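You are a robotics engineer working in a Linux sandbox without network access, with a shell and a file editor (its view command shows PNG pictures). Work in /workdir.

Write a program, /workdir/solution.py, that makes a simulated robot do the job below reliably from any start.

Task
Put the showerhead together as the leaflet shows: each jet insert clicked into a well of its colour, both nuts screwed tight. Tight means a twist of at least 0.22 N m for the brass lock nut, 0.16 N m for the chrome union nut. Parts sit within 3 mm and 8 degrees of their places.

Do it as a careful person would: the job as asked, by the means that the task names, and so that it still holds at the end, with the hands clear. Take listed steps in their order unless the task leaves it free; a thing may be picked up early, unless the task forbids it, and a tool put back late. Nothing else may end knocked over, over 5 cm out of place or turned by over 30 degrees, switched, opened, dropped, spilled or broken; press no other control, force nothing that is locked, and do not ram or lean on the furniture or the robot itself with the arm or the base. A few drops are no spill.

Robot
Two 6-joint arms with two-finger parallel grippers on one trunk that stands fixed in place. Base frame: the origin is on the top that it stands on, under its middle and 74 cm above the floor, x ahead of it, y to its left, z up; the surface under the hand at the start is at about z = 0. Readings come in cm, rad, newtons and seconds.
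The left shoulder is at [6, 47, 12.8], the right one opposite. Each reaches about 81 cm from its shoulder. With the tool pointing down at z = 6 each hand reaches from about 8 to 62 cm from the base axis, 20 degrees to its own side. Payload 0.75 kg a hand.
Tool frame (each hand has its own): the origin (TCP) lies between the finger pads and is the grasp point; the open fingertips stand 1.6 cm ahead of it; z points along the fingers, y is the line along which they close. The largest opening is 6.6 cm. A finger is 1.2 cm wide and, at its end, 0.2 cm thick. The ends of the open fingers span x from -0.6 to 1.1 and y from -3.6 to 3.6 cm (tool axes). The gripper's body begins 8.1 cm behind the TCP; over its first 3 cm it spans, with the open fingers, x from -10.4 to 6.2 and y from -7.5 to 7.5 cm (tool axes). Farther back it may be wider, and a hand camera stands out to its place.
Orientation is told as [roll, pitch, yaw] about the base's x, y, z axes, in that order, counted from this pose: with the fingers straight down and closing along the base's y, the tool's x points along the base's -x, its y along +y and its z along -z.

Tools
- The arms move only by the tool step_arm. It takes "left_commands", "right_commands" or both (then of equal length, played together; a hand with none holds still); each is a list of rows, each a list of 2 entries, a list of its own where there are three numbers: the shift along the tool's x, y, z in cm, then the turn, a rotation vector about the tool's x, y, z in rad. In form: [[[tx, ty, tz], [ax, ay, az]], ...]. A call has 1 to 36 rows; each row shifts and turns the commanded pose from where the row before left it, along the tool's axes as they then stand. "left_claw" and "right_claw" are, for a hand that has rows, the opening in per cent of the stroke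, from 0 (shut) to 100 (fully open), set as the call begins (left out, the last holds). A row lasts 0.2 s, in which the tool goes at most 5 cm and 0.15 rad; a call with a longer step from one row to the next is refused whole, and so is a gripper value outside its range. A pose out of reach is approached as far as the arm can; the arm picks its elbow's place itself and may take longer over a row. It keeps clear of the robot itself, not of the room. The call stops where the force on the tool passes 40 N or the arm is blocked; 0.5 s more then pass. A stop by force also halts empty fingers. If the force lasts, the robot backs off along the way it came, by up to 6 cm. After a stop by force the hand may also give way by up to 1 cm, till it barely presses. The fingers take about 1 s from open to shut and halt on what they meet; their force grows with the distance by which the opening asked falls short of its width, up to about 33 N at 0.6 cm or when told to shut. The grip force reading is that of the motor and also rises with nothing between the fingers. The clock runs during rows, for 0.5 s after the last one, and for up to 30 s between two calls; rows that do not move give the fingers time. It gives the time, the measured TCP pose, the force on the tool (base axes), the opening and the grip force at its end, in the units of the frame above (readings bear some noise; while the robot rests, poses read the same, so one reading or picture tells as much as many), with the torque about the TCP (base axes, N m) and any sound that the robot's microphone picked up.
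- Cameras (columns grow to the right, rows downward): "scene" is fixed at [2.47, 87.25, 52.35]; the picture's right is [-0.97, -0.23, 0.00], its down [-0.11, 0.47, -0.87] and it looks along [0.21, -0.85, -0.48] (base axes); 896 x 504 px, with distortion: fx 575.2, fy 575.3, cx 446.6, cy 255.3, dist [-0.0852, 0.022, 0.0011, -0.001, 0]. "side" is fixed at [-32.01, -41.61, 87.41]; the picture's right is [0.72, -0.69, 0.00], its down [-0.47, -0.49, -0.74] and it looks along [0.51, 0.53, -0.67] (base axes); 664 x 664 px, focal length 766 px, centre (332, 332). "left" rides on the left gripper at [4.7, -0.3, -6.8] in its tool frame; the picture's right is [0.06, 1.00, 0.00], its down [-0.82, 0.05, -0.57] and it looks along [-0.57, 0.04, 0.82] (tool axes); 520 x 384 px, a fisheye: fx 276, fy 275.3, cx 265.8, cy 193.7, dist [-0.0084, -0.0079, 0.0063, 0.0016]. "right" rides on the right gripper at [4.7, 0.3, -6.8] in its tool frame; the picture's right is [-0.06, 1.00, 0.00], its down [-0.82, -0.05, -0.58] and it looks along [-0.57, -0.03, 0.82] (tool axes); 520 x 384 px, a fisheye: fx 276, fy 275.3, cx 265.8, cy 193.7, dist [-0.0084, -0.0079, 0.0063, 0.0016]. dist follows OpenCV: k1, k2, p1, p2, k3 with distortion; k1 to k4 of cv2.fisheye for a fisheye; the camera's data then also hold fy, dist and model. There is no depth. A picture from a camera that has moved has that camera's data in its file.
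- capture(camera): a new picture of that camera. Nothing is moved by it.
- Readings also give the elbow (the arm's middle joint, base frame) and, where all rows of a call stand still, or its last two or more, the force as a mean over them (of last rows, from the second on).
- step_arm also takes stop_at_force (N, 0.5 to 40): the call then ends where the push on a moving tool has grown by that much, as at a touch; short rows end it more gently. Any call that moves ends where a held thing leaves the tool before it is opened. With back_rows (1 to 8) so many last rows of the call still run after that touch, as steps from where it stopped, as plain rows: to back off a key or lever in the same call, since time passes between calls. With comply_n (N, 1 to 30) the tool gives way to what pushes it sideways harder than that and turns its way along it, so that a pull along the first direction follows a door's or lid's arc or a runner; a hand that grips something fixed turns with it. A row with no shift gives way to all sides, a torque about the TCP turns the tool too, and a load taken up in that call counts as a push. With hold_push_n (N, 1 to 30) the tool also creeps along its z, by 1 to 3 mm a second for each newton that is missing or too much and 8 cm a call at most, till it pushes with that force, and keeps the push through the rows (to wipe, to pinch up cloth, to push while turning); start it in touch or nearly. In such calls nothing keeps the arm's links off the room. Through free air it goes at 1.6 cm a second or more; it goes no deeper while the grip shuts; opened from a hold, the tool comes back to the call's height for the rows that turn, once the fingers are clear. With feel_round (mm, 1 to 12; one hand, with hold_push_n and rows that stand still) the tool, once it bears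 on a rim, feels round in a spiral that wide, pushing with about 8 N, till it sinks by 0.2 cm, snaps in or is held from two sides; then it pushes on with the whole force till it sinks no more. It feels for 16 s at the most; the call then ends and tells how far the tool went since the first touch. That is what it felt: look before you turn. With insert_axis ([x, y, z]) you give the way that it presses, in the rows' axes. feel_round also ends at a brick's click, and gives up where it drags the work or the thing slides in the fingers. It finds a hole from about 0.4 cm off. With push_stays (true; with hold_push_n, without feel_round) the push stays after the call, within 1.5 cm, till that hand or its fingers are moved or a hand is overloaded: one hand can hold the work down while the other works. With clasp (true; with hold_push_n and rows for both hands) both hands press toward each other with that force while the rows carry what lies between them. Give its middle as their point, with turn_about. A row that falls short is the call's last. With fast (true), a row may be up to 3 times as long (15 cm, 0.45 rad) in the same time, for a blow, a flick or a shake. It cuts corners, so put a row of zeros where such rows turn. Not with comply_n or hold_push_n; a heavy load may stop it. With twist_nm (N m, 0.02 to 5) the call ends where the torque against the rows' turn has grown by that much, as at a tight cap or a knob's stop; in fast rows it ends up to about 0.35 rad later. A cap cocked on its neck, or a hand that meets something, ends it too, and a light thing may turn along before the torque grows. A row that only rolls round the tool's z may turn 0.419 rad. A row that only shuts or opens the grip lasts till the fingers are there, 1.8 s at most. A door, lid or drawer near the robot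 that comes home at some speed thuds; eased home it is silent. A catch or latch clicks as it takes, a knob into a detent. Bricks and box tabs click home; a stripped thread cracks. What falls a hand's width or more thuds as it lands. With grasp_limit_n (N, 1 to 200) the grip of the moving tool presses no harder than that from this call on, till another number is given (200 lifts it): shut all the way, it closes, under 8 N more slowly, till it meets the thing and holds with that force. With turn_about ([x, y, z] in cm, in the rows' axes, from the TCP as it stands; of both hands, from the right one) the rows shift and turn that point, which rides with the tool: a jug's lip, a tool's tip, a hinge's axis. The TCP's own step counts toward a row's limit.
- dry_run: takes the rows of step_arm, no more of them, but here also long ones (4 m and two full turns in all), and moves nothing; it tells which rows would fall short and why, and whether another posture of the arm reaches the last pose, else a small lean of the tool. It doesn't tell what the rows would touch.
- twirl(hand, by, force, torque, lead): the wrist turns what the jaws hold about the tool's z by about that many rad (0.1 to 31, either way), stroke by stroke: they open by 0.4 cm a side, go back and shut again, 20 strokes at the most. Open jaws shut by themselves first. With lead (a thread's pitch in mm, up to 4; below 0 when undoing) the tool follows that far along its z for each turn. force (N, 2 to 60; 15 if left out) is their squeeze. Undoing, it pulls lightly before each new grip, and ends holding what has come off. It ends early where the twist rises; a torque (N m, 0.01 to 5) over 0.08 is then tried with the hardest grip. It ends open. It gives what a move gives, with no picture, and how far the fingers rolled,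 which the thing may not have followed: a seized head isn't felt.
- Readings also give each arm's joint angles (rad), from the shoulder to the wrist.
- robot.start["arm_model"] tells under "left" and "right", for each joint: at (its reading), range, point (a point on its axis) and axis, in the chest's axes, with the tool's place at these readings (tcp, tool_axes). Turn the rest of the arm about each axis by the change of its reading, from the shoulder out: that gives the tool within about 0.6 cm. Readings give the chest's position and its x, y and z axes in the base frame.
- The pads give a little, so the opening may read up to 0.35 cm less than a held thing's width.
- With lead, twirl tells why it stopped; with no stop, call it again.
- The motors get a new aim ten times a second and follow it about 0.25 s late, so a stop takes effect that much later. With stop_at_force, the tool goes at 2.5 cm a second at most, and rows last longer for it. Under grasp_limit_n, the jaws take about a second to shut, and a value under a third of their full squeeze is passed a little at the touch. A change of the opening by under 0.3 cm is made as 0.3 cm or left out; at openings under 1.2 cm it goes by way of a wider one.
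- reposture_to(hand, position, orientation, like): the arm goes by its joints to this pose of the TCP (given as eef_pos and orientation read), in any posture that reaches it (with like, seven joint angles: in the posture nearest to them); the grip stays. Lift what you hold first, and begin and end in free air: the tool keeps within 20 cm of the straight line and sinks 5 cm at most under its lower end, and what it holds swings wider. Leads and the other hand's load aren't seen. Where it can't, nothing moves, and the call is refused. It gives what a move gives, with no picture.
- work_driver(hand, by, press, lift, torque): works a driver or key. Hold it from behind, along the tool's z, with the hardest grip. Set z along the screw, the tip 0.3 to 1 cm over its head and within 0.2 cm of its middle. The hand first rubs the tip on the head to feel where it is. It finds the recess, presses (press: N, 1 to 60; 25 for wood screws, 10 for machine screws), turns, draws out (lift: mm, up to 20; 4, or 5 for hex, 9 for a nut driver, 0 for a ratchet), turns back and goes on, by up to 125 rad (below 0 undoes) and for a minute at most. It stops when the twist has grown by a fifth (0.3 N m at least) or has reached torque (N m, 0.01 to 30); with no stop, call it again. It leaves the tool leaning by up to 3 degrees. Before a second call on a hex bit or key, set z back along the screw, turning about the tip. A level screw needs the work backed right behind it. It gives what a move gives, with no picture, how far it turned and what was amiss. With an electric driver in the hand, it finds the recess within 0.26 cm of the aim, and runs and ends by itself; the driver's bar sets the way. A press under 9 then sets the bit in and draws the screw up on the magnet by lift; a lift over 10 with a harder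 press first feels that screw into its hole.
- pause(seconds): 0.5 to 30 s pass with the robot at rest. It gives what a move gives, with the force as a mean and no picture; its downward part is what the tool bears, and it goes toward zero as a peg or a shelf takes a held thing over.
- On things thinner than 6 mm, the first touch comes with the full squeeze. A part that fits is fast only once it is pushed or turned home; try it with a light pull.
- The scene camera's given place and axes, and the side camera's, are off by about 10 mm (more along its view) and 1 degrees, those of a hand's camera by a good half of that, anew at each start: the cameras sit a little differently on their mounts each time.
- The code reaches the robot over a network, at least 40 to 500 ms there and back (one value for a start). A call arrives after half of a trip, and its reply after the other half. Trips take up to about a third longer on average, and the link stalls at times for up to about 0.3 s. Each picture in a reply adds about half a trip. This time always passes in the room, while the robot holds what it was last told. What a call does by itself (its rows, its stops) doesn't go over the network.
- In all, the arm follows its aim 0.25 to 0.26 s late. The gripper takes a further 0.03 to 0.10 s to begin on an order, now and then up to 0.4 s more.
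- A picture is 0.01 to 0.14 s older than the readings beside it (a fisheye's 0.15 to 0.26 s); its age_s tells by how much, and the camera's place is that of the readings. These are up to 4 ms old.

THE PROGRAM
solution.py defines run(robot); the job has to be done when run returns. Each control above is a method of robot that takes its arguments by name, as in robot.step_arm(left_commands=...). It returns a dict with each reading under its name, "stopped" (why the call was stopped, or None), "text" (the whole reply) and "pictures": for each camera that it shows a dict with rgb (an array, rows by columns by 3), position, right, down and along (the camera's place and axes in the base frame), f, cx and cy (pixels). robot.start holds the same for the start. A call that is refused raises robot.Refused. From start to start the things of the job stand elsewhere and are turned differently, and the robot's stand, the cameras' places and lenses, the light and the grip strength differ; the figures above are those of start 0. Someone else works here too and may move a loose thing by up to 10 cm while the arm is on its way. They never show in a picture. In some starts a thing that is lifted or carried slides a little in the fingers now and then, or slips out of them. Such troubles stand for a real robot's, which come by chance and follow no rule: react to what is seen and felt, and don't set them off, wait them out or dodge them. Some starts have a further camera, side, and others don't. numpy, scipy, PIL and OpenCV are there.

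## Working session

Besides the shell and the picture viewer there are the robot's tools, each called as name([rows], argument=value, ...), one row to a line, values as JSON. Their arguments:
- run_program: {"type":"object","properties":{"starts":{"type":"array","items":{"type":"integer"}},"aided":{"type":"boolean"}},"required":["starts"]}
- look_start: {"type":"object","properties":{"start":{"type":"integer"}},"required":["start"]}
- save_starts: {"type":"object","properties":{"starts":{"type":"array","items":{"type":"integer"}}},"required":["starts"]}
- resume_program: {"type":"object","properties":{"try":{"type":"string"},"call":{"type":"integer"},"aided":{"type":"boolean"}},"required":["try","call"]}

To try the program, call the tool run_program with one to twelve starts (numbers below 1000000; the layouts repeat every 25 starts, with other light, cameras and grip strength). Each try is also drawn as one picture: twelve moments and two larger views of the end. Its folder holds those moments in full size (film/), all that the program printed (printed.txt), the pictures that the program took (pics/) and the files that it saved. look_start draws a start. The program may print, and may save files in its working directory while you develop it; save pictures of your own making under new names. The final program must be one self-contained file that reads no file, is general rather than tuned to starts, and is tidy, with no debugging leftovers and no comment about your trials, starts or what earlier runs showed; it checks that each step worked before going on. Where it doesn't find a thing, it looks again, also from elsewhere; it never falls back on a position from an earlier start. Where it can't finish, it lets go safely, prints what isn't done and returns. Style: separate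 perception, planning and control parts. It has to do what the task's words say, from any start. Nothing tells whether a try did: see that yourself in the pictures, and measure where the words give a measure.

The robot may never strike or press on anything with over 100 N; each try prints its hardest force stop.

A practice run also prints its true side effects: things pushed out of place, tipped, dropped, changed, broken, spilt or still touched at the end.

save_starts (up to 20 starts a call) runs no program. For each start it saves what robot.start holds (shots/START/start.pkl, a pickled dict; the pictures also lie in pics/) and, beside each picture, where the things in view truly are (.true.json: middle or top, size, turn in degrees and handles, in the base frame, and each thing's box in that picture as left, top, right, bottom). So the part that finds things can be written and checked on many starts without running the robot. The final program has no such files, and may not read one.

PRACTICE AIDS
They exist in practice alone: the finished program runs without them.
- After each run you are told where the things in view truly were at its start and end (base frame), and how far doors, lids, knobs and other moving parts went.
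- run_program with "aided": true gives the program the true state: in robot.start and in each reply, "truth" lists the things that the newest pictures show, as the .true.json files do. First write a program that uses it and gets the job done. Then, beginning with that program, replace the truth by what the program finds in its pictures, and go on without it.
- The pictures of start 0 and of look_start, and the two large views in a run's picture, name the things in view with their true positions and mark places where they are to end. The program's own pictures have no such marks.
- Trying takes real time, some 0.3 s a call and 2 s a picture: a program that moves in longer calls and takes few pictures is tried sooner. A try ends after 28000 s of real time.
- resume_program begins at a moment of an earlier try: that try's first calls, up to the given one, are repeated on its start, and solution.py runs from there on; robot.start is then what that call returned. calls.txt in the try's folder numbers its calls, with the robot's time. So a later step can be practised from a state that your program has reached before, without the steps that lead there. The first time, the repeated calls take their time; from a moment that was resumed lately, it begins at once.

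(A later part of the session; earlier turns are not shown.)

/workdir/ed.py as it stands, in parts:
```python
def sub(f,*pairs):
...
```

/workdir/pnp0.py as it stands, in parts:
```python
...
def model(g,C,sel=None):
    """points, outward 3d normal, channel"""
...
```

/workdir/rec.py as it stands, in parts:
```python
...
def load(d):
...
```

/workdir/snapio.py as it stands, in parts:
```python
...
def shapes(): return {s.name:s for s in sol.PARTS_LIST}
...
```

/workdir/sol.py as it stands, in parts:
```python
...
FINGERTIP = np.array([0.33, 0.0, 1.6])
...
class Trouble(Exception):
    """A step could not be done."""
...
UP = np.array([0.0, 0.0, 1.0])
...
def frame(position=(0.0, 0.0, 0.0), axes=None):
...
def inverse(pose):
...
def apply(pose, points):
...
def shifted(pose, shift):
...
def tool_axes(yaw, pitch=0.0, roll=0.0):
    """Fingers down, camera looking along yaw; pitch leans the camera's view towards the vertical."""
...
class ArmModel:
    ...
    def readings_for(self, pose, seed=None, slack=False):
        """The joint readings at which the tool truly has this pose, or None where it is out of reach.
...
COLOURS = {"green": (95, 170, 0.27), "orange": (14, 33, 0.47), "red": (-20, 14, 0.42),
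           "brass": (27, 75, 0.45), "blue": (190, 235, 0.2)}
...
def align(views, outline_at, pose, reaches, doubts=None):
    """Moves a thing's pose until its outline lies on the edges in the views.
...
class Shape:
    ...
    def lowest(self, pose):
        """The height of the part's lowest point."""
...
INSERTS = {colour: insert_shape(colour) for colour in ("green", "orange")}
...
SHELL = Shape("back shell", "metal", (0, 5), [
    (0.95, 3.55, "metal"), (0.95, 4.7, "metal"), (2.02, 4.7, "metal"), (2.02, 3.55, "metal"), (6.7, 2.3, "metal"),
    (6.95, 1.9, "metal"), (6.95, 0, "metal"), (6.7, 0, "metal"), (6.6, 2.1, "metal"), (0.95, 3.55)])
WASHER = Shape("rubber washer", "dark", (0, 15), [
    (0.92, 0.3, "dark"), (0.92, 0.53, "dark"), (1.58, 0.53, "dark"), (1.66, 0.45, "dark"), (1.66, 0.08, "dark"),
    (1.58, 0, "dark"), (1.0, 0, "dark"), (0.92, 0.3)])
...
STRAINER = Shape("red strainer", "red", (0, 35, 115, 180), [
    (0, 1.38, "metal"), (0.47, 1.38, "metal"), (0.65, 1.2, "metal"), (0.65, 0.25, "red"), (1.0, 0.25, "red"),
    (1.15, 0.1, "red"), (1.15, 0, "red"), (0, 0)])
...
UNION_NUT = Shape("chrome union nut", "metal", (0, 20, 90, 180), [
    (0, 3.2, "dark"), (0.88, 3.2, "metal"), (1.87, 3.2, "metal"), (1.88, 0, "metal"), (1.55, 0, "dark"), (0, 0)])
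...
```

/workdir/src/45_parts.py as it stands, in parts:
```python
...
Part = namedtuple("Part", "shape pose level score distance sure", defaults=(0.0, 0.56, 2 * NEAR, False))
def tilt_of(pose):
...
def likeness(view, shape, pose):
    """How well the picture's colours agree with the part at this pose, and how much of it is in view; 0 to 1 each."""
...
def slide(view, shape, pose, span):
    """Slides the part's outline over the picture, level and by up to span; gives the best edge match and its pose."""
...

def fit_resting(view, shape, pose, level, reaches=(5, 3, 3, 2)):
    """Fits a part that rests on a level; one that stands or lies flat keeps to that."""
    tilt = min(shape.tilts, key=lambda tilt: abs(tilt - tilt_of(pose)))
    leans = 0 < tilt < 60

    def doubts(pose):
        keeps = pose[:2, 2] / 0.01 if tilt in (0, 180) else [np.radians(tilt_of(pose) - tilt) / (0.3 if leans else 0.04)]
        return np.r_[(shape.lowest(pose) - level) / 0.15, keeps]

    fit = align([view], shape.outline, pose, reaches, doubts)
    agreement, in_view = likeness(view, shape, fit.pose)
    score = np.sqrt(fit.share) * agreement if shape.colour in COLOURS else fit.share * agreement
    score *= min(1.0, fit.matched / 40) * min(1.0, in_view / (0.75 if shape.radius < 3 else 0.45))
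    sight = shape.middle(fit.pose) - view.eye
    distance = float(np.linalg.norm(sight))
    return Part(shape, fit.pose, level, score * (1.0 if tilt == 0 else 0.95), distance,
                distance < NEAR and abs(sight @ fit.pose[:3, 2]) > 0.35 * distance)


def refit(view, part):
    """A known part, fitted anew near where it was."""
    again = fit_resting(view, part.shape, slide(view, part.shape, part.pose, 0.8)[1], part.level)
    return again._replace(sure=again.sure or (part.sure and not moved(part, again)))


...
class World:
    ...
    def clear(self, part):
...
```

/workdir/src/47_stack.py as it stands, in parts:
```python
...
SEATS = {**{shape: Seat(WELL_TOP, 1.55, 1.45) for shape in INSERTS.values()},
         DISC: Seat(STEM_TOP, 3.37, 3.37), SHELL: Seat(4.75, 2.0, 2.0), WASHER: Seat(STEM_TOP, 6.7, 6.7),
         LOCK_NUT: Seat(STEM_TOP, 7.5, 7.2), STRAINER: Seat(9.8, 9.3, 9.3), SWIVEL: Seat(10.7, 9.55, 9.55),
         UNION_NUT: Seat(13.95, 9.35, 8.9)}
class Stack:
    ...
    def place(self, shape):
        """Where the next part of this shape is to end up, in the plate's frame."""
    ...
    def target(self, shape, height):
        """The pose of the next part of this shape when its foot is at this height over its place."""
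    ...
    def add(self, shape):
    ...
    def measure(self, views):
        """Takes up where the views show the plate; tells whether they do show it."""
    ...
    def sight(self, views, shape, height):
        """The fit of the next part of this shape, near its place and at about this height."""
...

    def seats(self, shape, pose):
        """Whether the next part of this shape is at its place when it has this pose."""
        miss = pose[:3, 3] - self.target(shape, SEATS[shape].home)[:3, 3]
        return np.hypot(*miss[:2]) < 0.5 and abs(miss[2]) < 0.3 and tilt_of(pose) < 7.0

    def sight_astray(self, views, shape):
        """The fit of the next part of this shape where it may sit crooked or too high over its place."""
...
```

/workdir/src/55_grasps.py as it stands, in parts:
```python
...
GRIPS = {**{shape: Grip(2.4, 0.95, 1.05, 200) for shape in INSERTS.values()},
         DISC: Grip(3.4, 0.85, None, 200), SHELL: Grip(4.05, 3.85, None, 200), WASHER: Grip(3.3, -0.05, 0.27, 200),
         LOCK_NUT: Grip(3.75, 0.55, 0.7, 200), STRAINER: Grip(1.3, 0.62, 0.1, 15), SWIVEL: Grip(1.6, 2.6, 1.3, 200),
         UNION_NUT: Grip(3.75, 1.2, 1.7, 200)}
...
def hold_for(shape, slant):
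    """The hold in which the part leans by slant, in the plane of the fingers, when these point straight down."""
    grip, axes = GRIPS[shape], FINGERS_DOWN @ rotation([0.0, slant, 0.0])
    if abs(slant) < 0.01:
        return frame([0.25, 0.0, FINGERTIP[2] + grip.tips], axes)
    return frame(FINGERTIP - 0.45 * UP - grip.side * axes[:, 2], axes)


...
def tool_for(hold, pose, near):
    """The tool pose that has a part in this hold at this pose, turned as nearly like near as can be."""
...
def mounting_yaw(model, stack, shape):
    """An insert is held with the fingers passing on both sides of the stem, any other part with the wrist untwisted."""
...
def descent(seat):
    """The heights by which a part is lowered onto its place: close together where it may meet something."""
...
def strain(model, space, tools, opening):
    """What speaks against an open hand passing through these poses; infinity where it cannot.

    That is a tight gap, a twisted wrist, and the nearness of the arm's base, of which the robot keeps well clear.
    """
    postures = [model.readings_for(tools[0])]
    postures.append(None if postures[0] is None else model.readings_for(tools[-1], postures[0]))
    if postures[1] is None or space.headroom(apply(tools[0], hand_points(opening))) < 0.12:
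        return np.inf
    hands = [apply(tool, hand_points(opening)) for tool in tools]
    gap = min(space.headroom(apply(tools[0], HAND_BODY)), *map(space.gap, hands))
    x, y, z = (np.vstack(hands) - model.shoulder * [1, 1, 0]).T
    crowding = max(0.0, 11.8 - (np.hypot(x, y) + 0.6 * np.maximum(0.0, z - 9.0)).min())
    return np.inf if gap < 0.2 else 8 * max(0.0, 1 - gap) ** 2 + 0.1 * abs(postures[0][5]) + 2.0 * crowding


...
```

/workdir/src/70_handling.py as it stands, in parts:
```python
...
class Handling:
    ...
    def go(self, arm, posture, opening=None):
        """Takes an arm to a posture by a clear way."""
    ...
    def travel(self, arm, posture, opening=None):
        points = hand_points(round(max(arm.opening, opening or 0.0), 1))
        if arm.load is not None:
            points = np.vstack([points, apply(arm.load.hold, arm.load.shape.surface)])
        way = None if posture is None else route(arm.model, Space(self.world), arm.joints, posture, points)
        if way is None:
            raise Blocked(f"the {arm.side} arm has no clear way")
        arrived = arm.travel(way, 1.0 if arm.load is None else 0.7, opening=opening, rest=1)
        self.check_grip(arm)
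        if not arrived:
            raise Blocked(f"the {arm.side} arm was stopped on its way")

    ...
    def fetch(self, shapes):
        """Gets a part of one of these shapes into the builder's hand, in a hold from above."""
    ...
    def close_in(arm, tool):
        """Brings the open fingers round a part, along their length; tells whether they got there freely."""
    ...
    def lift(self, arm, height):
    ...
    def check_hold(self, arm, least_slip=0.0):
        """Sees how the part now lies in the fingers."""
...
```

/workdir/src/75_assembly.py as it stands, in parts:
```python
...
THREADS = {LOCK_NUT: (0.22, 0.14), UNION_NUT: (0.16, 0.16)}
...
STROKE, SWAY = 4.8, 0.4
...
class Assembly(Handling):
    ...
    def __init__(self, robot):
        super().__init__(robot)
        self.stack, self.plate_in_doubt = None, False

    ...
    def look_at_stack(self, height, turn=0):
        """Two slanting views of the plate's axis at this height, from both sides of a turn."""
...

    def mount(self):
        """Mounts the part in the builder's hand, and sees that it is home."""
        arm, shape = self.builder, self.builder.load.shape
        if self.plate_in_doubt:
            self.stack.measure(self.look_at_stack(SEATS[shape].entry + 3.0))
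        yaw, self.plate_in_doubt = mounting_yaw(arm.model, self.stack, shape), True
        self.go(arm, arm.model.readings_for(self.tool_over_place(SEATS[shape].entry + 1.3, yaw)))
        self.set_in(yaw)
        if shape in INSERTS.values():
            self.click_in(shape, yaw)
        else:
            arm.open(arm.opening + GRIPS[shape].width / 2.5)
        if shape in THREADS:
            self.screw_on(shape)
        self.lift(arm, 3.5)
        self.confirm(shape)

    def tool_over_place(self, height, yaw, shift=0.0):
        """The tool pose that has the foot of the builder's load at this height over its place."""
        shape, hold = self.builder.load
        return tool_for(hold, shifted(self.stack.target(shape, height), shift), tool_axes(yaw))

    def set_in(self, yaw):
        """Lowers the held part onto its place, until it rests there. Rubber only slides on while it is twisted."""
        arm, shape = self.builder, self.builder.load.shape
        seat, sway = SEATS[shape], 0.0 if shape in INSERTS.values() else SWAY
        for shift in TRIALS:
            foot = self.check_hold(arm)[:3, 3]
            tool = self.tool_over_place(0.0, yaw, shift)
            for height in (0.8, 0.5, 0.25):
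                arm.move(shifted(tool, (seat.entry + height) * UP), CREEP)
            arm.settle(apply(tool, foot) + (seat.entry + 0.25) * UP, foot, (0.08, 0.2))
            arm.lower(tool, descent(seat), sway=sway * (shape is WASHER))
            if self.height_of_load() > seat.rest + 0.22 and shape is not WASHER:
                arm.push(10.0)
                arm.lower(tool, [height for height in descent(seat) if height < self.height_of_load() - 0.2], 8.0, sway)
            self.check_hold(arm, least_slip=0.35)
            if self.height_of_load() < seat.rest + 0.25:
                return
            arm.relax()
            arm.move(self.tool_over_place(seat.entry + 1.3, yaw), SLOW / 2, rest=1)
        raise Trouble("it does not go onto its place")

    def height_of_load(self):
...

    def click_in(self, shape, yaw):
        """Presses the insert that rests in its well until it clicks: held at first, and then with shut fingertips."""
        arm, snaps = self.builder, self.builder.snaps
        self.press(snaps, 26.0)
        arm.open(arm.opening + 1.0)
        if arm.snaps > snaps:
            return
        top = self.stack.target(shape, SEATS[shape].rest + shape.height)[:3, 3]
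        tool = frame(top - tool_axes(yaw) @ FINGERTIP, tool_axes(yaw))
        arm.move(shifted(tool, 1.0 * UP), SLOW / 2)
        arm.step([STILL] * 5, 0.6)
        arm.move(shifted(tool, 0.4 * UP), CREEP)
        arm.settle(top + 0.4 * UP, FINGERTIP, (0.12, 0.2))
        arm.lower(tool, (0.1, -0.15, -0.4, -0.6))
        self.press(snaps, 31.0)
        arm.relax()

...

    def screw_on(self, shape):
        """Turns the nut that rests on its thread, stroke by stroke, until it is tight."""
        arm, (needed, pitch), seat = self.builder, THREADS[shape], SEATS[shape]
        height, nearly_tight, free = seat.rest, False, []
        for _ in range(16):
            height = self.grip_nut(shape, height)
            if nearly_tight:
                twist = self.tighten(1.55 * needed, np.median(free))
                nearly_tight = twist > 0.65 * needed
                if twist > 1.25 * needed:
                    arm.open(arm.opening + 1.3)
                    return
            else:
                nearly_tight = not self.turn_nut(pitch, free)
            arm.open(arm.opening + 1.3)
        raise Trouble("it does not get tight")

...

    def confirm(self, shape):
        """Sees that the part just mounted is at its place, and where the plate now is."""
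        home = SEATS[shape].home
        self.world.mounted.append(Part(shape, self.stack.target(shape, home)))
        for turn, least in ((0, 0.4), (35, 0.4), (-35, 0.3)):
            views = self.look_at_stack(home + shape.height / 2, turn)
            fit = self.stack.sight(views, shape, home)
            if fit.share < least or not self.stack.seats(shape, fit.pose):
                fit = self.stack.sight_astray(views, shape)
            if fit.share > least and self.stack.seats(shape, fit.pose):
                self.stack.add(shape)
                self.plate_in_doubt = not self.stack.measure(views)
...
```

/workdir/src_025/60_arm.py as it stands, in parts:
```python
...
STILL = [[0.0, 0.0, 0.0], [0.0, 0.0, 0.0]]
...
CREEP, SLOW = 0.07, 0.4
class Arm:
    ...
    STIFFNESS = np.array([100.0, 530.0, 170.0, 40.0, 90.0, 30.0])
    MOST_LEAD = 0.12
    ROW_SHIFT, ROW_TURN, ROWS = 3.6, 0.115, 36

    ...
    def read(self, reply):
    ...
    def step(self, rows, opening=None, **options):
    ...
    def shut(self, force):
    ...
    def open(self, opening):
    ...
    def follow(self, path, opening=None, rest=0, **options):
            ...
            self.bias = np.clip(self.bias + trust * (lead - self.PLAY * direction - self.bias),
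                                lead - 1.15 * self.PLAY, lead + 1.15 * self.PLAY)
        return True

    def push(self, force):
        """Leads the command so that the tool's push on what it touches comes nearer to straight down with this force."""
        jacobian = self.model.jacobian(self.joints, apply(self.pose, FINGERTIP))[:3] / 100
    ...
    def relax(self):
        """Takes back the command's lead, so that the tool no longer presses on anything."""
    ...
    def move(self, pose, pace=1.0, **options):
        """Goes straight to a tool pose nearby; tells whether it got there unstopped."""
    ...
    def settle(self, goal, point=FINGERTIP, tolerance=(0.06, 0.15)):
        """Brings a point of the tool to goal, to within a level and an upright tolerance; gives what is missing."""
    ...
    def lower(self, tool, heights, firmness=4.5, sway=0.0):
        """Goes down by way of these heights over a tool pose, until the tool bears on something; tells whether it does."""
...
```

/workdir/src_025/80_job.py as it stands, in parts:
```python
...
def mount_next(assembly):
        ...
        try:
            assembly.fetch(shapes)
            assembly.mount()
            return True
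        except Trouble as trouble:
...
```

```bash
cd /workdir && cat src/30_kit*; cat tracer.py
```

```text
# =============================================================================
# Perception: the board with the face plate, and the arms' calibration on it
# =============================================================================

class Kit:
    """The work board and the face plate in its holder."""

    def __init__(self, place, colours):
        self.place = np.array(place, float)
        self.colours = list(colours)

    @property
    def pose(self):
        return frame(self.place[:3], rotation(UP * self.place[3]))

    @staticmethod
    def well_layout(height):
        return np.array([WELL_CIRCLE * heading(k * np.pi / 3) + height * UP for k in range(6)])

    def wells(self, height=WELL_FLOOR):
        return apply(self.pose, self.well_layout(height))

    def stem(self, height=STEM_TOP):
        return apply(self.pose, height * UP)

    def peg(self):
        return apply(self.pose, (*PEG, PEG_TOP))

    def pillars(self):
        return np.c_[apply(self.pose, KIT_PILLARS[:, :3] * [1, 1, 0])[:, :2], KIT_PILLARS[:, 2:] + [0.0, self.place[2]]]

    def off_board(self, points):
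        """How far points lie outside the board's outline; below zero inside it."""
        return (np.abs(apply(inverse(self.pose), points)[..., :2] - BOARD_MIDDLE) - BOARD_HALF).max(-1)

    def ground(self, points, margin=0.0):
        """The height of the board or the table under these points, with the board taken wider by a margin."""
        return self.place[2] + np.where(self.off_board(points) < margin, BOARD_TOP, 0.0)

    def wells_outline(self, view, pose, wells=range(6)):
        """The outline of these wells and of the stem's top."""
        eye, ring, lines = apply(inverse(pose), view.eye), circle(28), []
        for well, colour in ((self.well_layout(0.0)[k], self.colours[k]) for k in wells):
            far_side = ring @ (well - eye * [1, 1, 0]) > -WELL_RADIUS
            heights = np.where(far_side, WELL_TOP, WELL_FLOOR + 0.2)
            lines.append((well + WELL_RADIUS * ring + heights[:, None] * UP, ring, colour))
            lines.append((well + 1.03 * ring + WELL_FLOOR * UP, ring, "dark"))
        lines.append((0.53 * ring + STEM_TOP * UP, ring, "dark"))
        return seen_part(view, pose, level_outline(lines))

    def whole_outline(self, view, pose):
        half, lines = BOARD_HALF - BOARD_MARGIN, []
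        for outward in ([1, 0], [-1, 0], [0, 1], [0, -1]):
            spots = BOARD_MIDDLE + half * outward + np.linspace(-0.97, 0.97, 50)[:, None] * np.abs(outward[::-1]) * half
            lines.append((np.c_[spots, np.full(50, BOARD_TOP)], np.tile([*outward, 0.0], (50, 1)), "blue"))
        return joined([self.wells_outline(view, pose), seen_part(view, pose, level_outline(lines))])

    def sight(self, view, guess):
        """The kit's pose as a view shows it, or None."""
        fit = align([view], self.wells_outline, guess, (4, 5, 3), lambda pose: difference(pose, guess)[3:] / 0.03)
        if fit.matched < 100:
            return None
        fit = align([view], self.whole_outline, fit.pose, (10, 6, 3, 2))
        return fit if fit.share > 0.55 else None


def level_outline(lines):
    """An outline from level lines, each given as points, outward directions and the paint inside."""
    outwards = np.vstack([line[1] for line in lines])
    return Outline(np.vstack([line[0] for line in lines]), cross(UP, outwards), outwards,
                   np.vstack([np.tile(CONTRAST[line[2]], (len(line[0]), 1)) for line in lines]))


def fingers_outline(view, tool):
    """The edges of the open fingers that stand out against what lies behind them."""
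    lines = []
    for cuts, side in zip(finger_corners(view.opening), (1, -1)):
        for start, end, count, outward in ((cuts[1, 3], cuts[0, 3], 20, (1, 0.3 * side, 0.5)),
                                           (cuts[0, 2], cuts[0, 0], 8, (0, -side, 0.2)),
                                           (cuts[0, 0], cuts[2, 0], 20, (-0.3, -side, 0))):
            lines.append([np.linspace(start, end, count + 4)[2:-2]]
                         + [np.tile(row, (count, 1)) for row in (end - start, outward, CONTRAST["dark"])])
    points, tangents, outwards, contrasts = map(np.vstack, zip(*lines))
    return Outline(apply(tool, points), tangents @ tool[:3, :3].T, outwards @ tool[:3, :3].T, contrasts)


def sight_fingers(view):
    """The tool's pose as its own camera shows it, or None."""
    outline = fingers_outline(view, view.tool)
    shifts = np.stack(np.meshgrid(*[np.arange(-1.5, 1.51, 0.15)] * 3), -1).reshape(-1, 1, 3)
    pixels, normals = view.project(outline.points + shifts), view.normals(outline)[1]
    brightness = np.log(view.value + 0.03)
    rises = view.sample(brightness, pixels + 4 * normals) - view.sample(brightness, pixels - 4 * normals)
    guess = shifted(view.tool, shifts[np.clip(rises, -0.6, 0.6).mean(1).argmax(), 0])
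    fit = align([view], fingers_outline, guess, (5, 4, 3, 2), lambda pose: difference(pose, guess)[3:] / 0.01)
    return fit if fit.share > 0.6 else None


def find_wells(view):
    """Six wells in a ring, as (middle, bearing of the first, {index: (pixel, colour)}); or None."""
    pitch, span = 0.2, np.arange(-36.0, 36.0, 0.2)
    origin = view.on_level([view.centre[0], 0.5 * view.centre[1]], WELL_TOP - 0.2)
    grid = origin + np.stack([*np.meshgrid(span, span), np.zeros((len(span), len(span)))], -1)
    pixels = view.project(grid)
    radius = np.hypot(*np.meshgrid(np.arange(-11, 12), np.arange(-11, 12))) * pitch
    ring, rest = (radius > 1.1) & (radius < 1.65), (radius < 0.8) | ((radius > 2.0) & (radius < 2.3))
    kernel = (ring / ring.sum() - rest / rest.sum()).astype(np.float32)
    spots = []
    for colour in ("green", "orange"):
        low, high, _ = COLOURS[colour]
        paint = (view.hue > low) & (view.hue < high + 8) & (view.saturation > (0.2 if colour == "green" else 0.36))
        answer = cv2.filter2D(view.sample((paint * view.clear).astype(np.float32), pixels), -1, kernel)
        for row, column in np.argwhere((answer > 0.25) & (answer == cv2.dilate(answer, np.ones((15, 15))))):
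            spots.append((complex(*grid[row, column, :2]), pixels[row, column], colour, answer[row, column]))
    spots = sorted(spots, key=lambda spot: -spot[3])[:24]
    places, sixth = np.array([spot[0] for spot in spots]), np.exp(1j * np.pi / 3 * np.arange(6))
    best, best_score = None, 0.0
    for one, other in itertools.permutations(places, 2):
        if abs(abs(other - one) - WELL_CIRCLE) > 0.8:
            continue
        middle = one + (other - one) * sixth[1]
        misses = np.abs(middle + (one - middle) * sixth[:, None] - places)
        found = {k: spots[miss.argmin()] for k, miss in enumerate(misses) if miss.min() < 1.0}
        score = sum(spot[3] for spot in found.values())
        if len(found) >= 5 and score > best_score:
            best_score = score
            best = (np.array([middle.real, middle.imag]), float(np.angle(one - middle)),
                    {k: spot[1:3] for k, spot in found.items()})
    return best


def pose_from_wells(view, guess, wells):
    """The kit's pose that fits the wells' pixels, near a guess."""
    points = Kit.well_layout(WELL_TOP - 0.2)[list(wells)]
    pixels = np.array([pixel for pixel, _ in wells.values()])

    def misses(step):
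        return np.r_[(view.project(apply(nudged(guess, step), points)) - pixels).ravel(), step / ([3.0] * 3 + [0.05] * 3)]

    return nudged(guess, least_squares(misses, np.zeros(6), loss="soft_l1", x_scale=[1, 1, 1, 0.05, 0.05, 0.05]).x)


def renumbered(wells, by):
    return {(index - by) % 6: well for index, well in wells.items()}


def find_kit(view):
    """The kit from a picture that shows all six wells, turned so that its board covers what is blue; or None."""
    ring = find_wells(view)
    if ring is None or len(ring[2]) < 6:
        return None
    middle, yaw, wells = ring
    blue = view.mask("blue").astype(np.float32)
    ground = np.stack(np.meshgrid(np.arange(-36.0, 36.5), np.arange(-36.0, 36.5), [BOARD_TOP]), -1)[:, :, 0]
    board = (np.abs(ground[..., :2] - BOARD_MIDDLE) < BOARD_HALF).all(-1)
    choices = []
    for k in range(6):
        turned = renumbered(wells, k)
        kit = Kit([*middle, 0.0, yaw + k * np.pi / 3], [turned[i][1] for i in range(6)])
        fit = kit.sight(view, pose_from_wells(view, kit.pose, turned))
        if fit is not None:
            points = apply(fit.pose, ground)
            seen = view.shows(points) & (np.linalg.norm(ground, axis=-1) > 9.0)
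            choices.append((np.mean((view.sample(blue, view.project(points)) > 0.5)[seen] == board[seen]), k, kit))
    agreement, _, kit = max(choices, default=(0.0, 0, None))
    return kit if agreement > 0.7 else None


class Sighting:
    """A fitted pose as it lay before the camera, and how sure each of its six numbers is."""

    def __init__(self, view, fit, floor):
        self.model, self.readings, self.camera, self.pose = view.model, view.readings, view.pose, fit.pose
        self.whiten = np.linalg.inv(np.linalg.cholesky(np.linalg.inv(fit.information) + np.diag(floor) ** 2))

    def misses(self, in_camera):
        return self.whiten @ difference(self.camera @ in_camera, self.pose)


class Calibration:
    """Finds the arms' errors and the kit's place from what the hand cameras show of the kit and the fingers."""

    def __init__(self):
        self.kit = None
        self.of_kit, self.of_fingers = [], []

    def add_fingers(self, view):
        fit = sight_fingers(view)
        if fit is not None:
            self.of_fingers.append(Sighting(view, fit, [0.03] * 3 + [0.02] * 3))
            self.solve()
            view.relocate()
        return fit is not None

    def add_kit(self, view):
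        self.kit = self.kit or find_kit(view)
        if self.kit is None:
            return False
        guess, ring = self.kit.pose, find_wells(view)
        if ring is not None:
            guess = pose_from_wells(view, guess, renumbered(ring[2], round((self.kit.place[3] - ring[1]) / (np.pi / 3))))
        fit = self.kit.sight(view, guess)
        if fit is not None:
            self.of_kit.append(Sighting(view, fit, [0.025] * 3 + [0.0015] * 3))
            self.solve()
            view.relocate()
        return fit is not None

    def solve(self):
        models = list(dict.fromkeys(sighting.model for sighting in self.of_kit + self.of_fingers))
        kit, count = self.kit or Kit(np.zeros(4), []), len(ArmModel.SPREAD)

        def misses(values):
            kit.place = values[:4].copy()
            for k, model in enumerate(models):
                model.errors = values[4 + k * count:][:count].copy()
            return np.concatenate([s.misses(inverse(s.model.camera(s.readings)) @ kit.pose) for s in self.of_kit]
                                  + [s.misses(inverse(s.model.seat())) for s in self.of_fingers]
                                  + [values[4:], [values[2] / 0.1], (values[:4] - start[:4]) / 100])

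        start = np.concatenate([kit.place] + [model.errors for model in models])
        values = least_squares(misses, start, loss="soft_l1", f_scale=3.0, x_scale="jac", max_nfev=12).x
        self.misses = misses(values)[:6 * len(self.of_kit + self.of_fingers)]
"""dev: traces the program's steps into out.txt (also in replays)."""
import sys;sys.path.append('/workdir')
import sol,rec,numpy as np,time,cv2
from sol import *
np.set_printoptions(precision=2,suppress=True,linewidth=200)
R=[None];T=[0];DEPTH=[0];ON=[True];HOOK={}
def now():
    r=R[0];T[0]=getattr(r,'last',r.start).get('time_s',T[0]);return f"[{r.n} t{T[0]:.0f}]"
def say(*a): print(now(),' '*DEPTH[0],*a)
def truth(shape,mid):
    T=[t for t in (R[0].truth or []) if t['name']==shape.name]
    if not T: return ''
    t=min(T,key=lambda t:np.linalg.norm(np.array(t['centre'])-mid));return f"err{mid-np.array(t['centre'])} T{t['tilt']}"
def show(x):
    if isinstance(x,Part): m=x.shape.middle(x.pose);return f"<{x.shape.name} {m} t{tilt_of(x.pose):.0f} h{np.degrees(bearing(x.pose[:3,2])):.0f} s{x.score:.2f} d{x.distance:.0f} {truth(x.shape,m)}>"
    if isinstance(x,Grasp): return f"<grasp c{x.cost:.1f} {'L' if x.model.shoulder[1]>0 else 'R'} slant{np.degrees(slant_of(x.hold)):.0f} tilt{angle_between(x.tool[:3,2],-UP):.0f} yaw{np.degrees(bearing(-x.tool[:3,0])):.0f}>"
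    if isinstance(x,Shape): return x.name
    if isinstance(x,Arm): return x.side
    if isinstance(x,Fit): return f"<fit {x.pose[:3,3]} t{tilt_of(x.pose):.1f} share{x.share:.2f}>"
    if isinstance(x,(list,tuple)): return '('+', '.join(map(show,x[:7]))+')'
    if isinstance(x,np.ndarray) and x.shape==(4,4): return f"P{x[:3,3]}"
    if isinstance(x,View): return 'view'
    if isinstance(x,float): return f'{x:.2f}'
    return str(x)
def patch(cls,name,before=None,after=None):
    raw=cls.__dict__[name] if isinstance(cls,type) else getattr(cls,name);static=isinstance(raw,staticmethod);f=raw.__func__ if static else raw
    def g(*a,**k):
        if before: say(name,before(*a,**k))
        DEPTH[0]+=bool(before)
        try: r=f(*a,**k)
        except Trouble as e:
            if before or after: say(name,'TROUBLE',e)
            raise
        finally: DEPTH[0]-=bool(before)
        if after:
            t=after(r,*a,**k)
            if t is not None: say(name,'->',t)
        if name in HOOK: HOOK[name](r,*a,**k)
        return r
    setattr(cls,name,staticmethod(g) if static else g)
def state(a):
    foot=f" foot{(a.pose@a.load.hold)[:3,3]}" if a.load else f" tip{apply(a.pose,FINGERTIP)}"
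    return f"{foot} F{a.force} o{a.opening}"+(f" snaps{a.snaps}" if a.snaps else '')
def odd(r,a,*x,**k):
    t=[l for l in r['text'].split('\n') if not l.startswith(('left_','right_','chest','time_s','left joints','right joints'))]
    return ' | '.join(t)[:200]+state(a) if t else None
patch(Arm,'step',after=odd)
patch(Arm,"lower",after=lambda r,a,*x,**k:f"{r}{state(a)}")
patch(Arm,'push',after=lambda r,a,f:f"{f}{state(a)}")
patch(Arm,'shut',after=lambda r,a,f:state(a))
patch(Arm,"settle",after=lambda r,a,*x,**k:f"{r}" if np.abs(r).max()>.12 else None)
patch(Calibration,'add_kit',after=lambda r,c,v:None if r else 'MISSED')
patch(Calibration,'add_fingers',after=lambda r,c,v:None if r else 'MISSED')
CAL=[None];_s=Calibration.solve
def solve(c): _s(c);CAL[0]=c
Calibration.solve=solve
patch(Handling,'calibrate',after=lambda r,h:f"{h.world.kit.place} rms {np.sqrt((CAL[0].misses.reshape(-1,6)**2).mean(1)).round(1)}")
patch(sol,'next_look',after=lambda r,w,*a:f"{show(r)} missing {len(w.missing())}")
patch(Assembly,'prepare',after=lambda r,h:'\n'+'\n'.join('      '+show(p) for p in h.world.loose if p.score<.7 or tilt_of(p.pose)>3)+f" n={len(h.world.loose)} missing {show(h.world.missing())}")
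patch(Handling,'take',before=lambda h,a,p,g:show(p)+show(g))
patch(World,'inspect',after=lambda r,*a:show(r))
def held(r,v,sh,h):
    m=sh.middle(v.tool@r[0]);return f"{h[:3,3]} sl{np.degrees(slant_of(h)):.1f} => {r[0][:3,3]} sl{np.degrees(slant_of(r[0])):.1f} share{r[1]:.2f} {truth(sh,m)}"
patch(sol,'fit_held',after=held)
patch(Handling,'put_down',before=lambda h,a:state(a))
patch(Handling,'look_closely',before=lambda h,p:show(p))
patch(Assembly,'mount',before=lambda h:show(h.builder.load.shape)+' '+show(h.stack.target(h.builder.load.shape,SEATS[h.builder.load.shape].rest)))
patch(Stack,'measure',after=lambda r,s,v:f"{r} {s.pose[:3,3]} yaw{np.degrees(bearing(s.pose[:3,0])):.1f}")
patch(Stack,'sight',after=lambda r,s,v,sh,h:show(r)+' '+truth(sh,sh.middle(r.pose)))
patch(Assembly,'turn_nut',after=lambda r,h,p,f:f"{r} {np.array(f[-4:])}{state(h.builder)} j6 {h.builder.joints[5]:.2f}")
patch(Assembly,'tighten',after=lambda r,h,g,f:f"free {f:.2f} goal {g:.2f} got {r:.2f}{state(h.builder)} j6 {h.builder.joints[5]:.2f}")
def traced(robot):
    open('sol.py','w').write(open(sol.__file__).read());open('tracer.py','w').write(open(__file__).read());R[0]=robot;sol.run(robot)
run=rec.wrap(traced)
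def replay(d,stop=None):
    R[0]=rec.Replay('/workdir/runs/'+d,stop)
    try: sol.run(R[0])
    except rec.End as e: print(e)
```

```bash
cd /workdir && cp -r src src_027 && cat > e1.py <<'EOF'
from ed import sub
sub('src/60_arm.py',
"""                                lead - 1.15 * self.PLAY, lead + 1.15 * self.PLAY)
        return True
""",
"""                                lead - 1.15 * self.PLAY, lead + 1.15 * self.PLAY)
        if np.abs(self.bias).max() > self.MOST_SAG:
            self.aim, self.bias = self.aim - self.bias, np.zeros(6)
        return True
""",
"""    MOST_LEAD = 0.12
""",
"""    # A greater lag than these, at rest and under load, means that the robot has set the command by itself.
    MOST_SAG, MOST_LEAD = 0.02, 0.12
""")
sub('src/70_handling.py',
"""        arrived = arm.travel(way, 1.0 if arm.load is None else 0.7, opening=opening, rest=1)
""",
"""        pace = 1.0 if arm.load is None else 0.7
        arrived = all(arm.travel(legs, pace, opening=opening, rest=1) for legs in (way[:-1], way[-1:]) if legs)
""")
sub('src/55_grasps.py',
"+ 2.0 * crowding","+ 4.0 * crowding",
"""    return frame(FINGERTIP - 0.45 * UP - grip.side * axes[:, 2], axes)
""",
"""    by_cap = shape is STRAINER and abs(slant) < 0.5
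    return frame(FINGERTIP - 0.45 * UP - (grip.tips + 0.55 if by_cap else grip.side) * axes[:, 2], axes)
""")
sub('src/45_parts.py',
"""def fit_resting(view, shape, pose, level, reaches=(5, 3, 3, 2)):
    \"\"\"Fits a part that rests on a level; one that stands or lies flat keeps to that.\"\"\"
""",
"""def fit_resting(view, shape, pose, level, by_edges_alone=False):
    \"\"\"Fits a part that rests on a level; one that stands or lies flat keeps to that.\"\"\"
""",
"""    fit = align([view], shape.outline, pose, reaches, doubts)
    agreement, in_view = likeness(view, shape, fit.pose)
    score = np.sqrt(fit.share) * agreement if shape.colour in COLOURS else fit.share * agreement
""",
"""    fit = align([view], shape.outline, pose, (5, 3, 3, 2), doubts)
    agreement, in_view = likeness(view, shape, fit.pose)
    score = (np.sqrt(fit.share) if shape.colour in COLOURS else fit.share) * (1.0 if by_edges_alone else agreement)
""",
"""    \"\"\"A known part, fitted anew near where it was.\"\"\"
    again = fit_resting(view, part.shape, slide(view, part.shape, part.pose, 0.8)[1], part.level)
""",
"""    \"\"\"A known part, fitted anew near where it was. The colours of a lying chrome part are those that it mirrors.\"\"\"
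    mirrors = part.shape is UNION_NUT and part.sure and tilt_of(part.pose) > 60.0
    again = fit_resting(view, part.shape, slide(view, part.shape, part.pose, 0.8)[1], part.level, mirrors)
""")
sub('src/47_stack.py',
"""    def seats(self, shape, pose):
        \"\"\"Whether the next part of this shape is at its place when it has this pose.\"\"\"
        miss = pose[:3, 3] - self.target(shape, SEATS[shape].home)[:3, 3]
        return np.hypot(*miss[:2]) < 0.5 and abs(miss[2]) < 0.3 and tilt_of(pose) < 7.0

""",
"""    def seats(self, shape, pose, height):
        \"\"\"Whether the next part of this shape has gone onto its place down to this height, when it has this pose.\"\"\"
        x, y, z = apply(inverse(self.target(shape, 0.0)), pose[:3, 3])
        return np.hypot(x, y) < 0.5 and SEATS[shape].home - 0.3 < z < height + 0.3 and tilt_of(pose) < 7.0

    def find(self, views, shape, height):
        \"\"\"The fit of the next part of this shape, seated down to this height or else astray; None if it is not there.\"\"\"
        fit, insert = self.sight(views, shape, SEATS[shape].home), shape in INSERTS.values()
        if fit.share > (0.4 if insert or shape is SHELL else 0.52) and self.seats(shape, fit.pose, height):
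            return fit
        fit = self.sight_astray(views, shape)
        return fit if fit.share > (0.55 if insert else 0.42) else None

""")
s=open('src/75_assembly.py').read()
a=s.index('    def mount(self):');b=s.index('    def tool_over_place')
s=s[:a]+'''    def mount(self, shapes):
        """Mounts a part of one of these shapes. One that was begun and let go may have come to rest at its place."""
        arm = self.builder
        if self.begun is not None and arm.load is None and self.views_in_place(self.begun, SEATS[self.begun].rest):
            self.return_to(self.begun)
        else:
            self.fetch(shapes)
            self.put_on(arm.load.shape)
        if self.begun in THREADS:
            self.screw_on(self.begun)
        self.lift(arm, 3.5)
        self.confirm(self.begun)

    def put_on(self, shape):
        """Puts the held part onto its place and lets go of it; an insert is clicked in."""
        arm = self.builder
        if self.plate_in_doubt:
            self.stack.measure(self.look_at_stack(SEATS[shape].entry + 3.0))
        yaw, self.begun, self.plate_in_doubt = mounting_yaw(arm.model, self.stack, shape), shape, True
        self.go(arm, arm.model.readings_for(self.tool_over_place(SEATS[shape].entry + 1.3, yaw)))
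        self.set_in(yaw)
        if shape in INSERTS.values():
            clicked = self.press(26.0)
            arm.open(arm.opening + 1.0)
            if not clicked:
                self.press_with_fingertips(shape, yaw)
        else:
            arm.open(arm.opening + GRIPS[shape].width / 2.5)

    def return_to(self, shape):
        """Takes up the work on a part that rests at its place: an insert is pressed, a nut gets the fingers round it."""
        arm, yaw = self.builder, mounting_yaw(self.builder.model, self.stack, shape)
        tool = tool_for(hold_for(shape, 0.0), self.stack.target(shape, SEATS[shape].rest), tool_axes(yaw))
        self.go(arm, arm.model.readings_for(shifted(tool, 3.0 * UP)), GRIPS[shape].width + 1.6)
        if shape in INSERTS.values():
            self.press_with_fingertips(shape, yaw)
        elif shape in THREADS and not self.close_in(arm, tool):
            self.lift(arm, 3.5)
            raise Trouble("the fingers do not get round it")

'''+s[b:]
a=s.index('    def click_in(self');b=s.index('    def screw_on')
s=s[:a]+'''    def press_with_fingertips(self, shape, yaw):
        """Presses on the top of the insert that rests in its well, with the fingers nearly shut."""
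        arm, top = self.builder, self.stack.target(shape, SEATS[shape].rest + shape.height)[:3, 3]
        tool = frame(top - tool_axes(yaw) @ FINGERTIP, tool_axes(yaw))
        arm.move(shifted(tool, 1.0 * UP), SLOW / 2)
        arm.step([STILL] * 5, 0.6)
        arm.move(shifted(tool, 0.4 * UP), CREEP)
        arm.settle(top + 0.4 * UP, FINGERTIP, (0.12, 0.2))
        arm.lower(tool, (0.1, -0.15, -0.4, -0.6))
        self.press(31.0)
        arm.relax()

    def press(self, most):
        """Presses down ever harder, until an insert clicks or the force has grown to most; tells whether it clicked."""
        arm = self.builder
        for _ in range(7):
            if arm.snapped or arm.force[2] > most or not arm.push(min(max(arm.force[2], 8.0) + 9.0, most + 5.0)):
                break
        return arm.snapped

'''+s[b:]
a=s.index('    def confirm(self')
s=s[:a]+'''    def views_in_place(self, shape, height):
        """Views that show a part seated at its place, down to this height; or None. One that sits crooked is loose."""
        expected, crooked = Part(shape, self.stack.target(shape, height), score=0.0), []
        self.world.loose.append(expected)
        for turn in (0, 35, -35):
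            views = self.look_at_stack(SEATS[shape].home + shape.height / 2, turn)
            fit = self.stack.find(views, shape, height)
            if fit is not None and self.stack.seats(shape, fit.pose, height):
                self.world.clear(expected)
                return views
            crooked += [] if fit is None else [fit]
            if len(crooked) == 2:
                break
        self.world.clear(expected)
        if crooked:
            pose = max(crooked, key=lambda fit: fit.share).pose
            self.world.loose.append(Part(shape, pose, shape.lowest(pose), sure=True))
        return None

    def confirm(self, shape):
        """Sees that the part just mounted is home, and where the plate now is."""
        views = self.views_in_place(shape, SEATS[shape].home)
        if views is None:
            raise Trouble("it is not seen seated at its place")
        self.world.mounted.append(Part(shape, self.stack.target(shape, SEATS[shape].home)))
        self.stack.add(shape)
        self.begun, self.plate_in_doubt = None, not self.stack.measure(views)
'''
open('src/75_assembly.py','w').write(s)
sub('src/75_assembly.py',
"self.stack, self.plate_in_doubt = None, False","self.stack, self.begun, self.plate_in_doubt = None, None, False",
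"""            arm.settle(apply(tool, foot) + (seat.entry + 0.25) * UP, foot, (0.08, 0.2))
            arm.lower(tool, descent(seat), sway=sway * (shape is WASHER))
            if self.height_of_load() > seat.rest + 0.22 and shape is not WASHER:
                arm.push(10.0)
                arm.lower(tool, [height for height in descent(seat) if height < self.height_of_load() - 0.2], 8.0, sway)
            self.check_hold(arm, least_slip=0.35)
            if self.height_of_load() < seat.rest + 0.25:
                return
            arm.relax()
            arm.move(self.tool_over_place(seat.entry + 1.3, yaw), SLOW / 2, rest=1)
        raise Trouble("it does not go onto its place")
""",
"""            miss = arm.settle(apply(tool, foot) + (seat.entry + 0.25) * UP, foot, (0.08, 0.2))
            if np.hypot(*miss[:2]) < 0.4 and self.slide_on(tool):
                return
            arm.relax()
            arm.move(self.tool_over_place(seat.entry + 1.3, yaw), SLOW / 2, rest=1)
        raise Trouble("it does not go onto its place")

    def slide_on(self, tool):
        \"\"\"Takes the held part straight down; tells whether it came to rest. Rubber only slides while it is twisted.\"\"\"
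        arm, shape = self.builder, self.builder.load.shape
        seat, sway = SEATS[shape], 0.0 if shape in INSERTS.values() else SWAY
        arm.lower(tool, descent(seat), sway=sway * (shape is WASHER))
        if self.height_of_load() > seat.rest + 0.22 and shape is not WASHER:
            arm.push(10.0)
            arm.lower(tool, [height for height in descent(seat) if height < self.height_of_load() - 0.2], 8.0, sway)
        self.check_hold(arm, least_slip=0.35)
        return self.height_of_load() < seat.rest + 0.25
""",
"""        \"\"\"Lowers the held part onto its place, until it rests there. Rubber only slides on while it is twisted.\"\"\"
        arm, shape = self.builder, self.builder.load.shape
        seat, sway = SEATS[shape], 0.0 if shape in INSERTS.values() else SWAY
""",
"""        \"\"\"Brings the held part over its place and lowers it, with small shifts in turn, until it rests there.\"\"\"
        arm, seat = self.builder, SEATS[self.builder.load.shape]
""")
sub('src/80_job.py',
"""            assembly.fetch(shapes)
            assembly.mount()
""","""            assembly.mount(shapes)
""")
EOF
python3 e1.py && grep -n "snap" src/*.py tracer.py && grep -n "'snap\|heard" runs/027_*/out.txt | cut -c1-170 | awk -F'heard' '{print $2}' | cut -c1-30 | sed 's/foot.*//; s/tip.*//' | sort | uniq -c
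```

```text
src/20_pictures.py:92:    def snap(self, pixels, normals, contrasts, reach):
src/20_pictures.py:142:    return np.c_[np.transpose(view.snap(pixels, normals, outline.contrasts, reach)),
src/60_arm.py:26:        self.bias, self.load, self.snaps, self.offsets = np.zeros(6), None, 0, []
src/60_arm.py:31:        self.snaps += "snap" in reply["text"]
src/75_assembly.py:124:            if arm.snapped or arm.force[2] > most or not arm.push(min(max(arm.force[2], 8.0) + 9.0, most + 5.0)):
src/75_assembly.py:126:        return arm.snapped
tracer.py:43:    return f"{foot} F{a.force} o{a.opening}"+(f" snaps{a.snaps}" if a.snaps else '')
     72 : snap 
      1 : thud | stopped in row 16 (le
```

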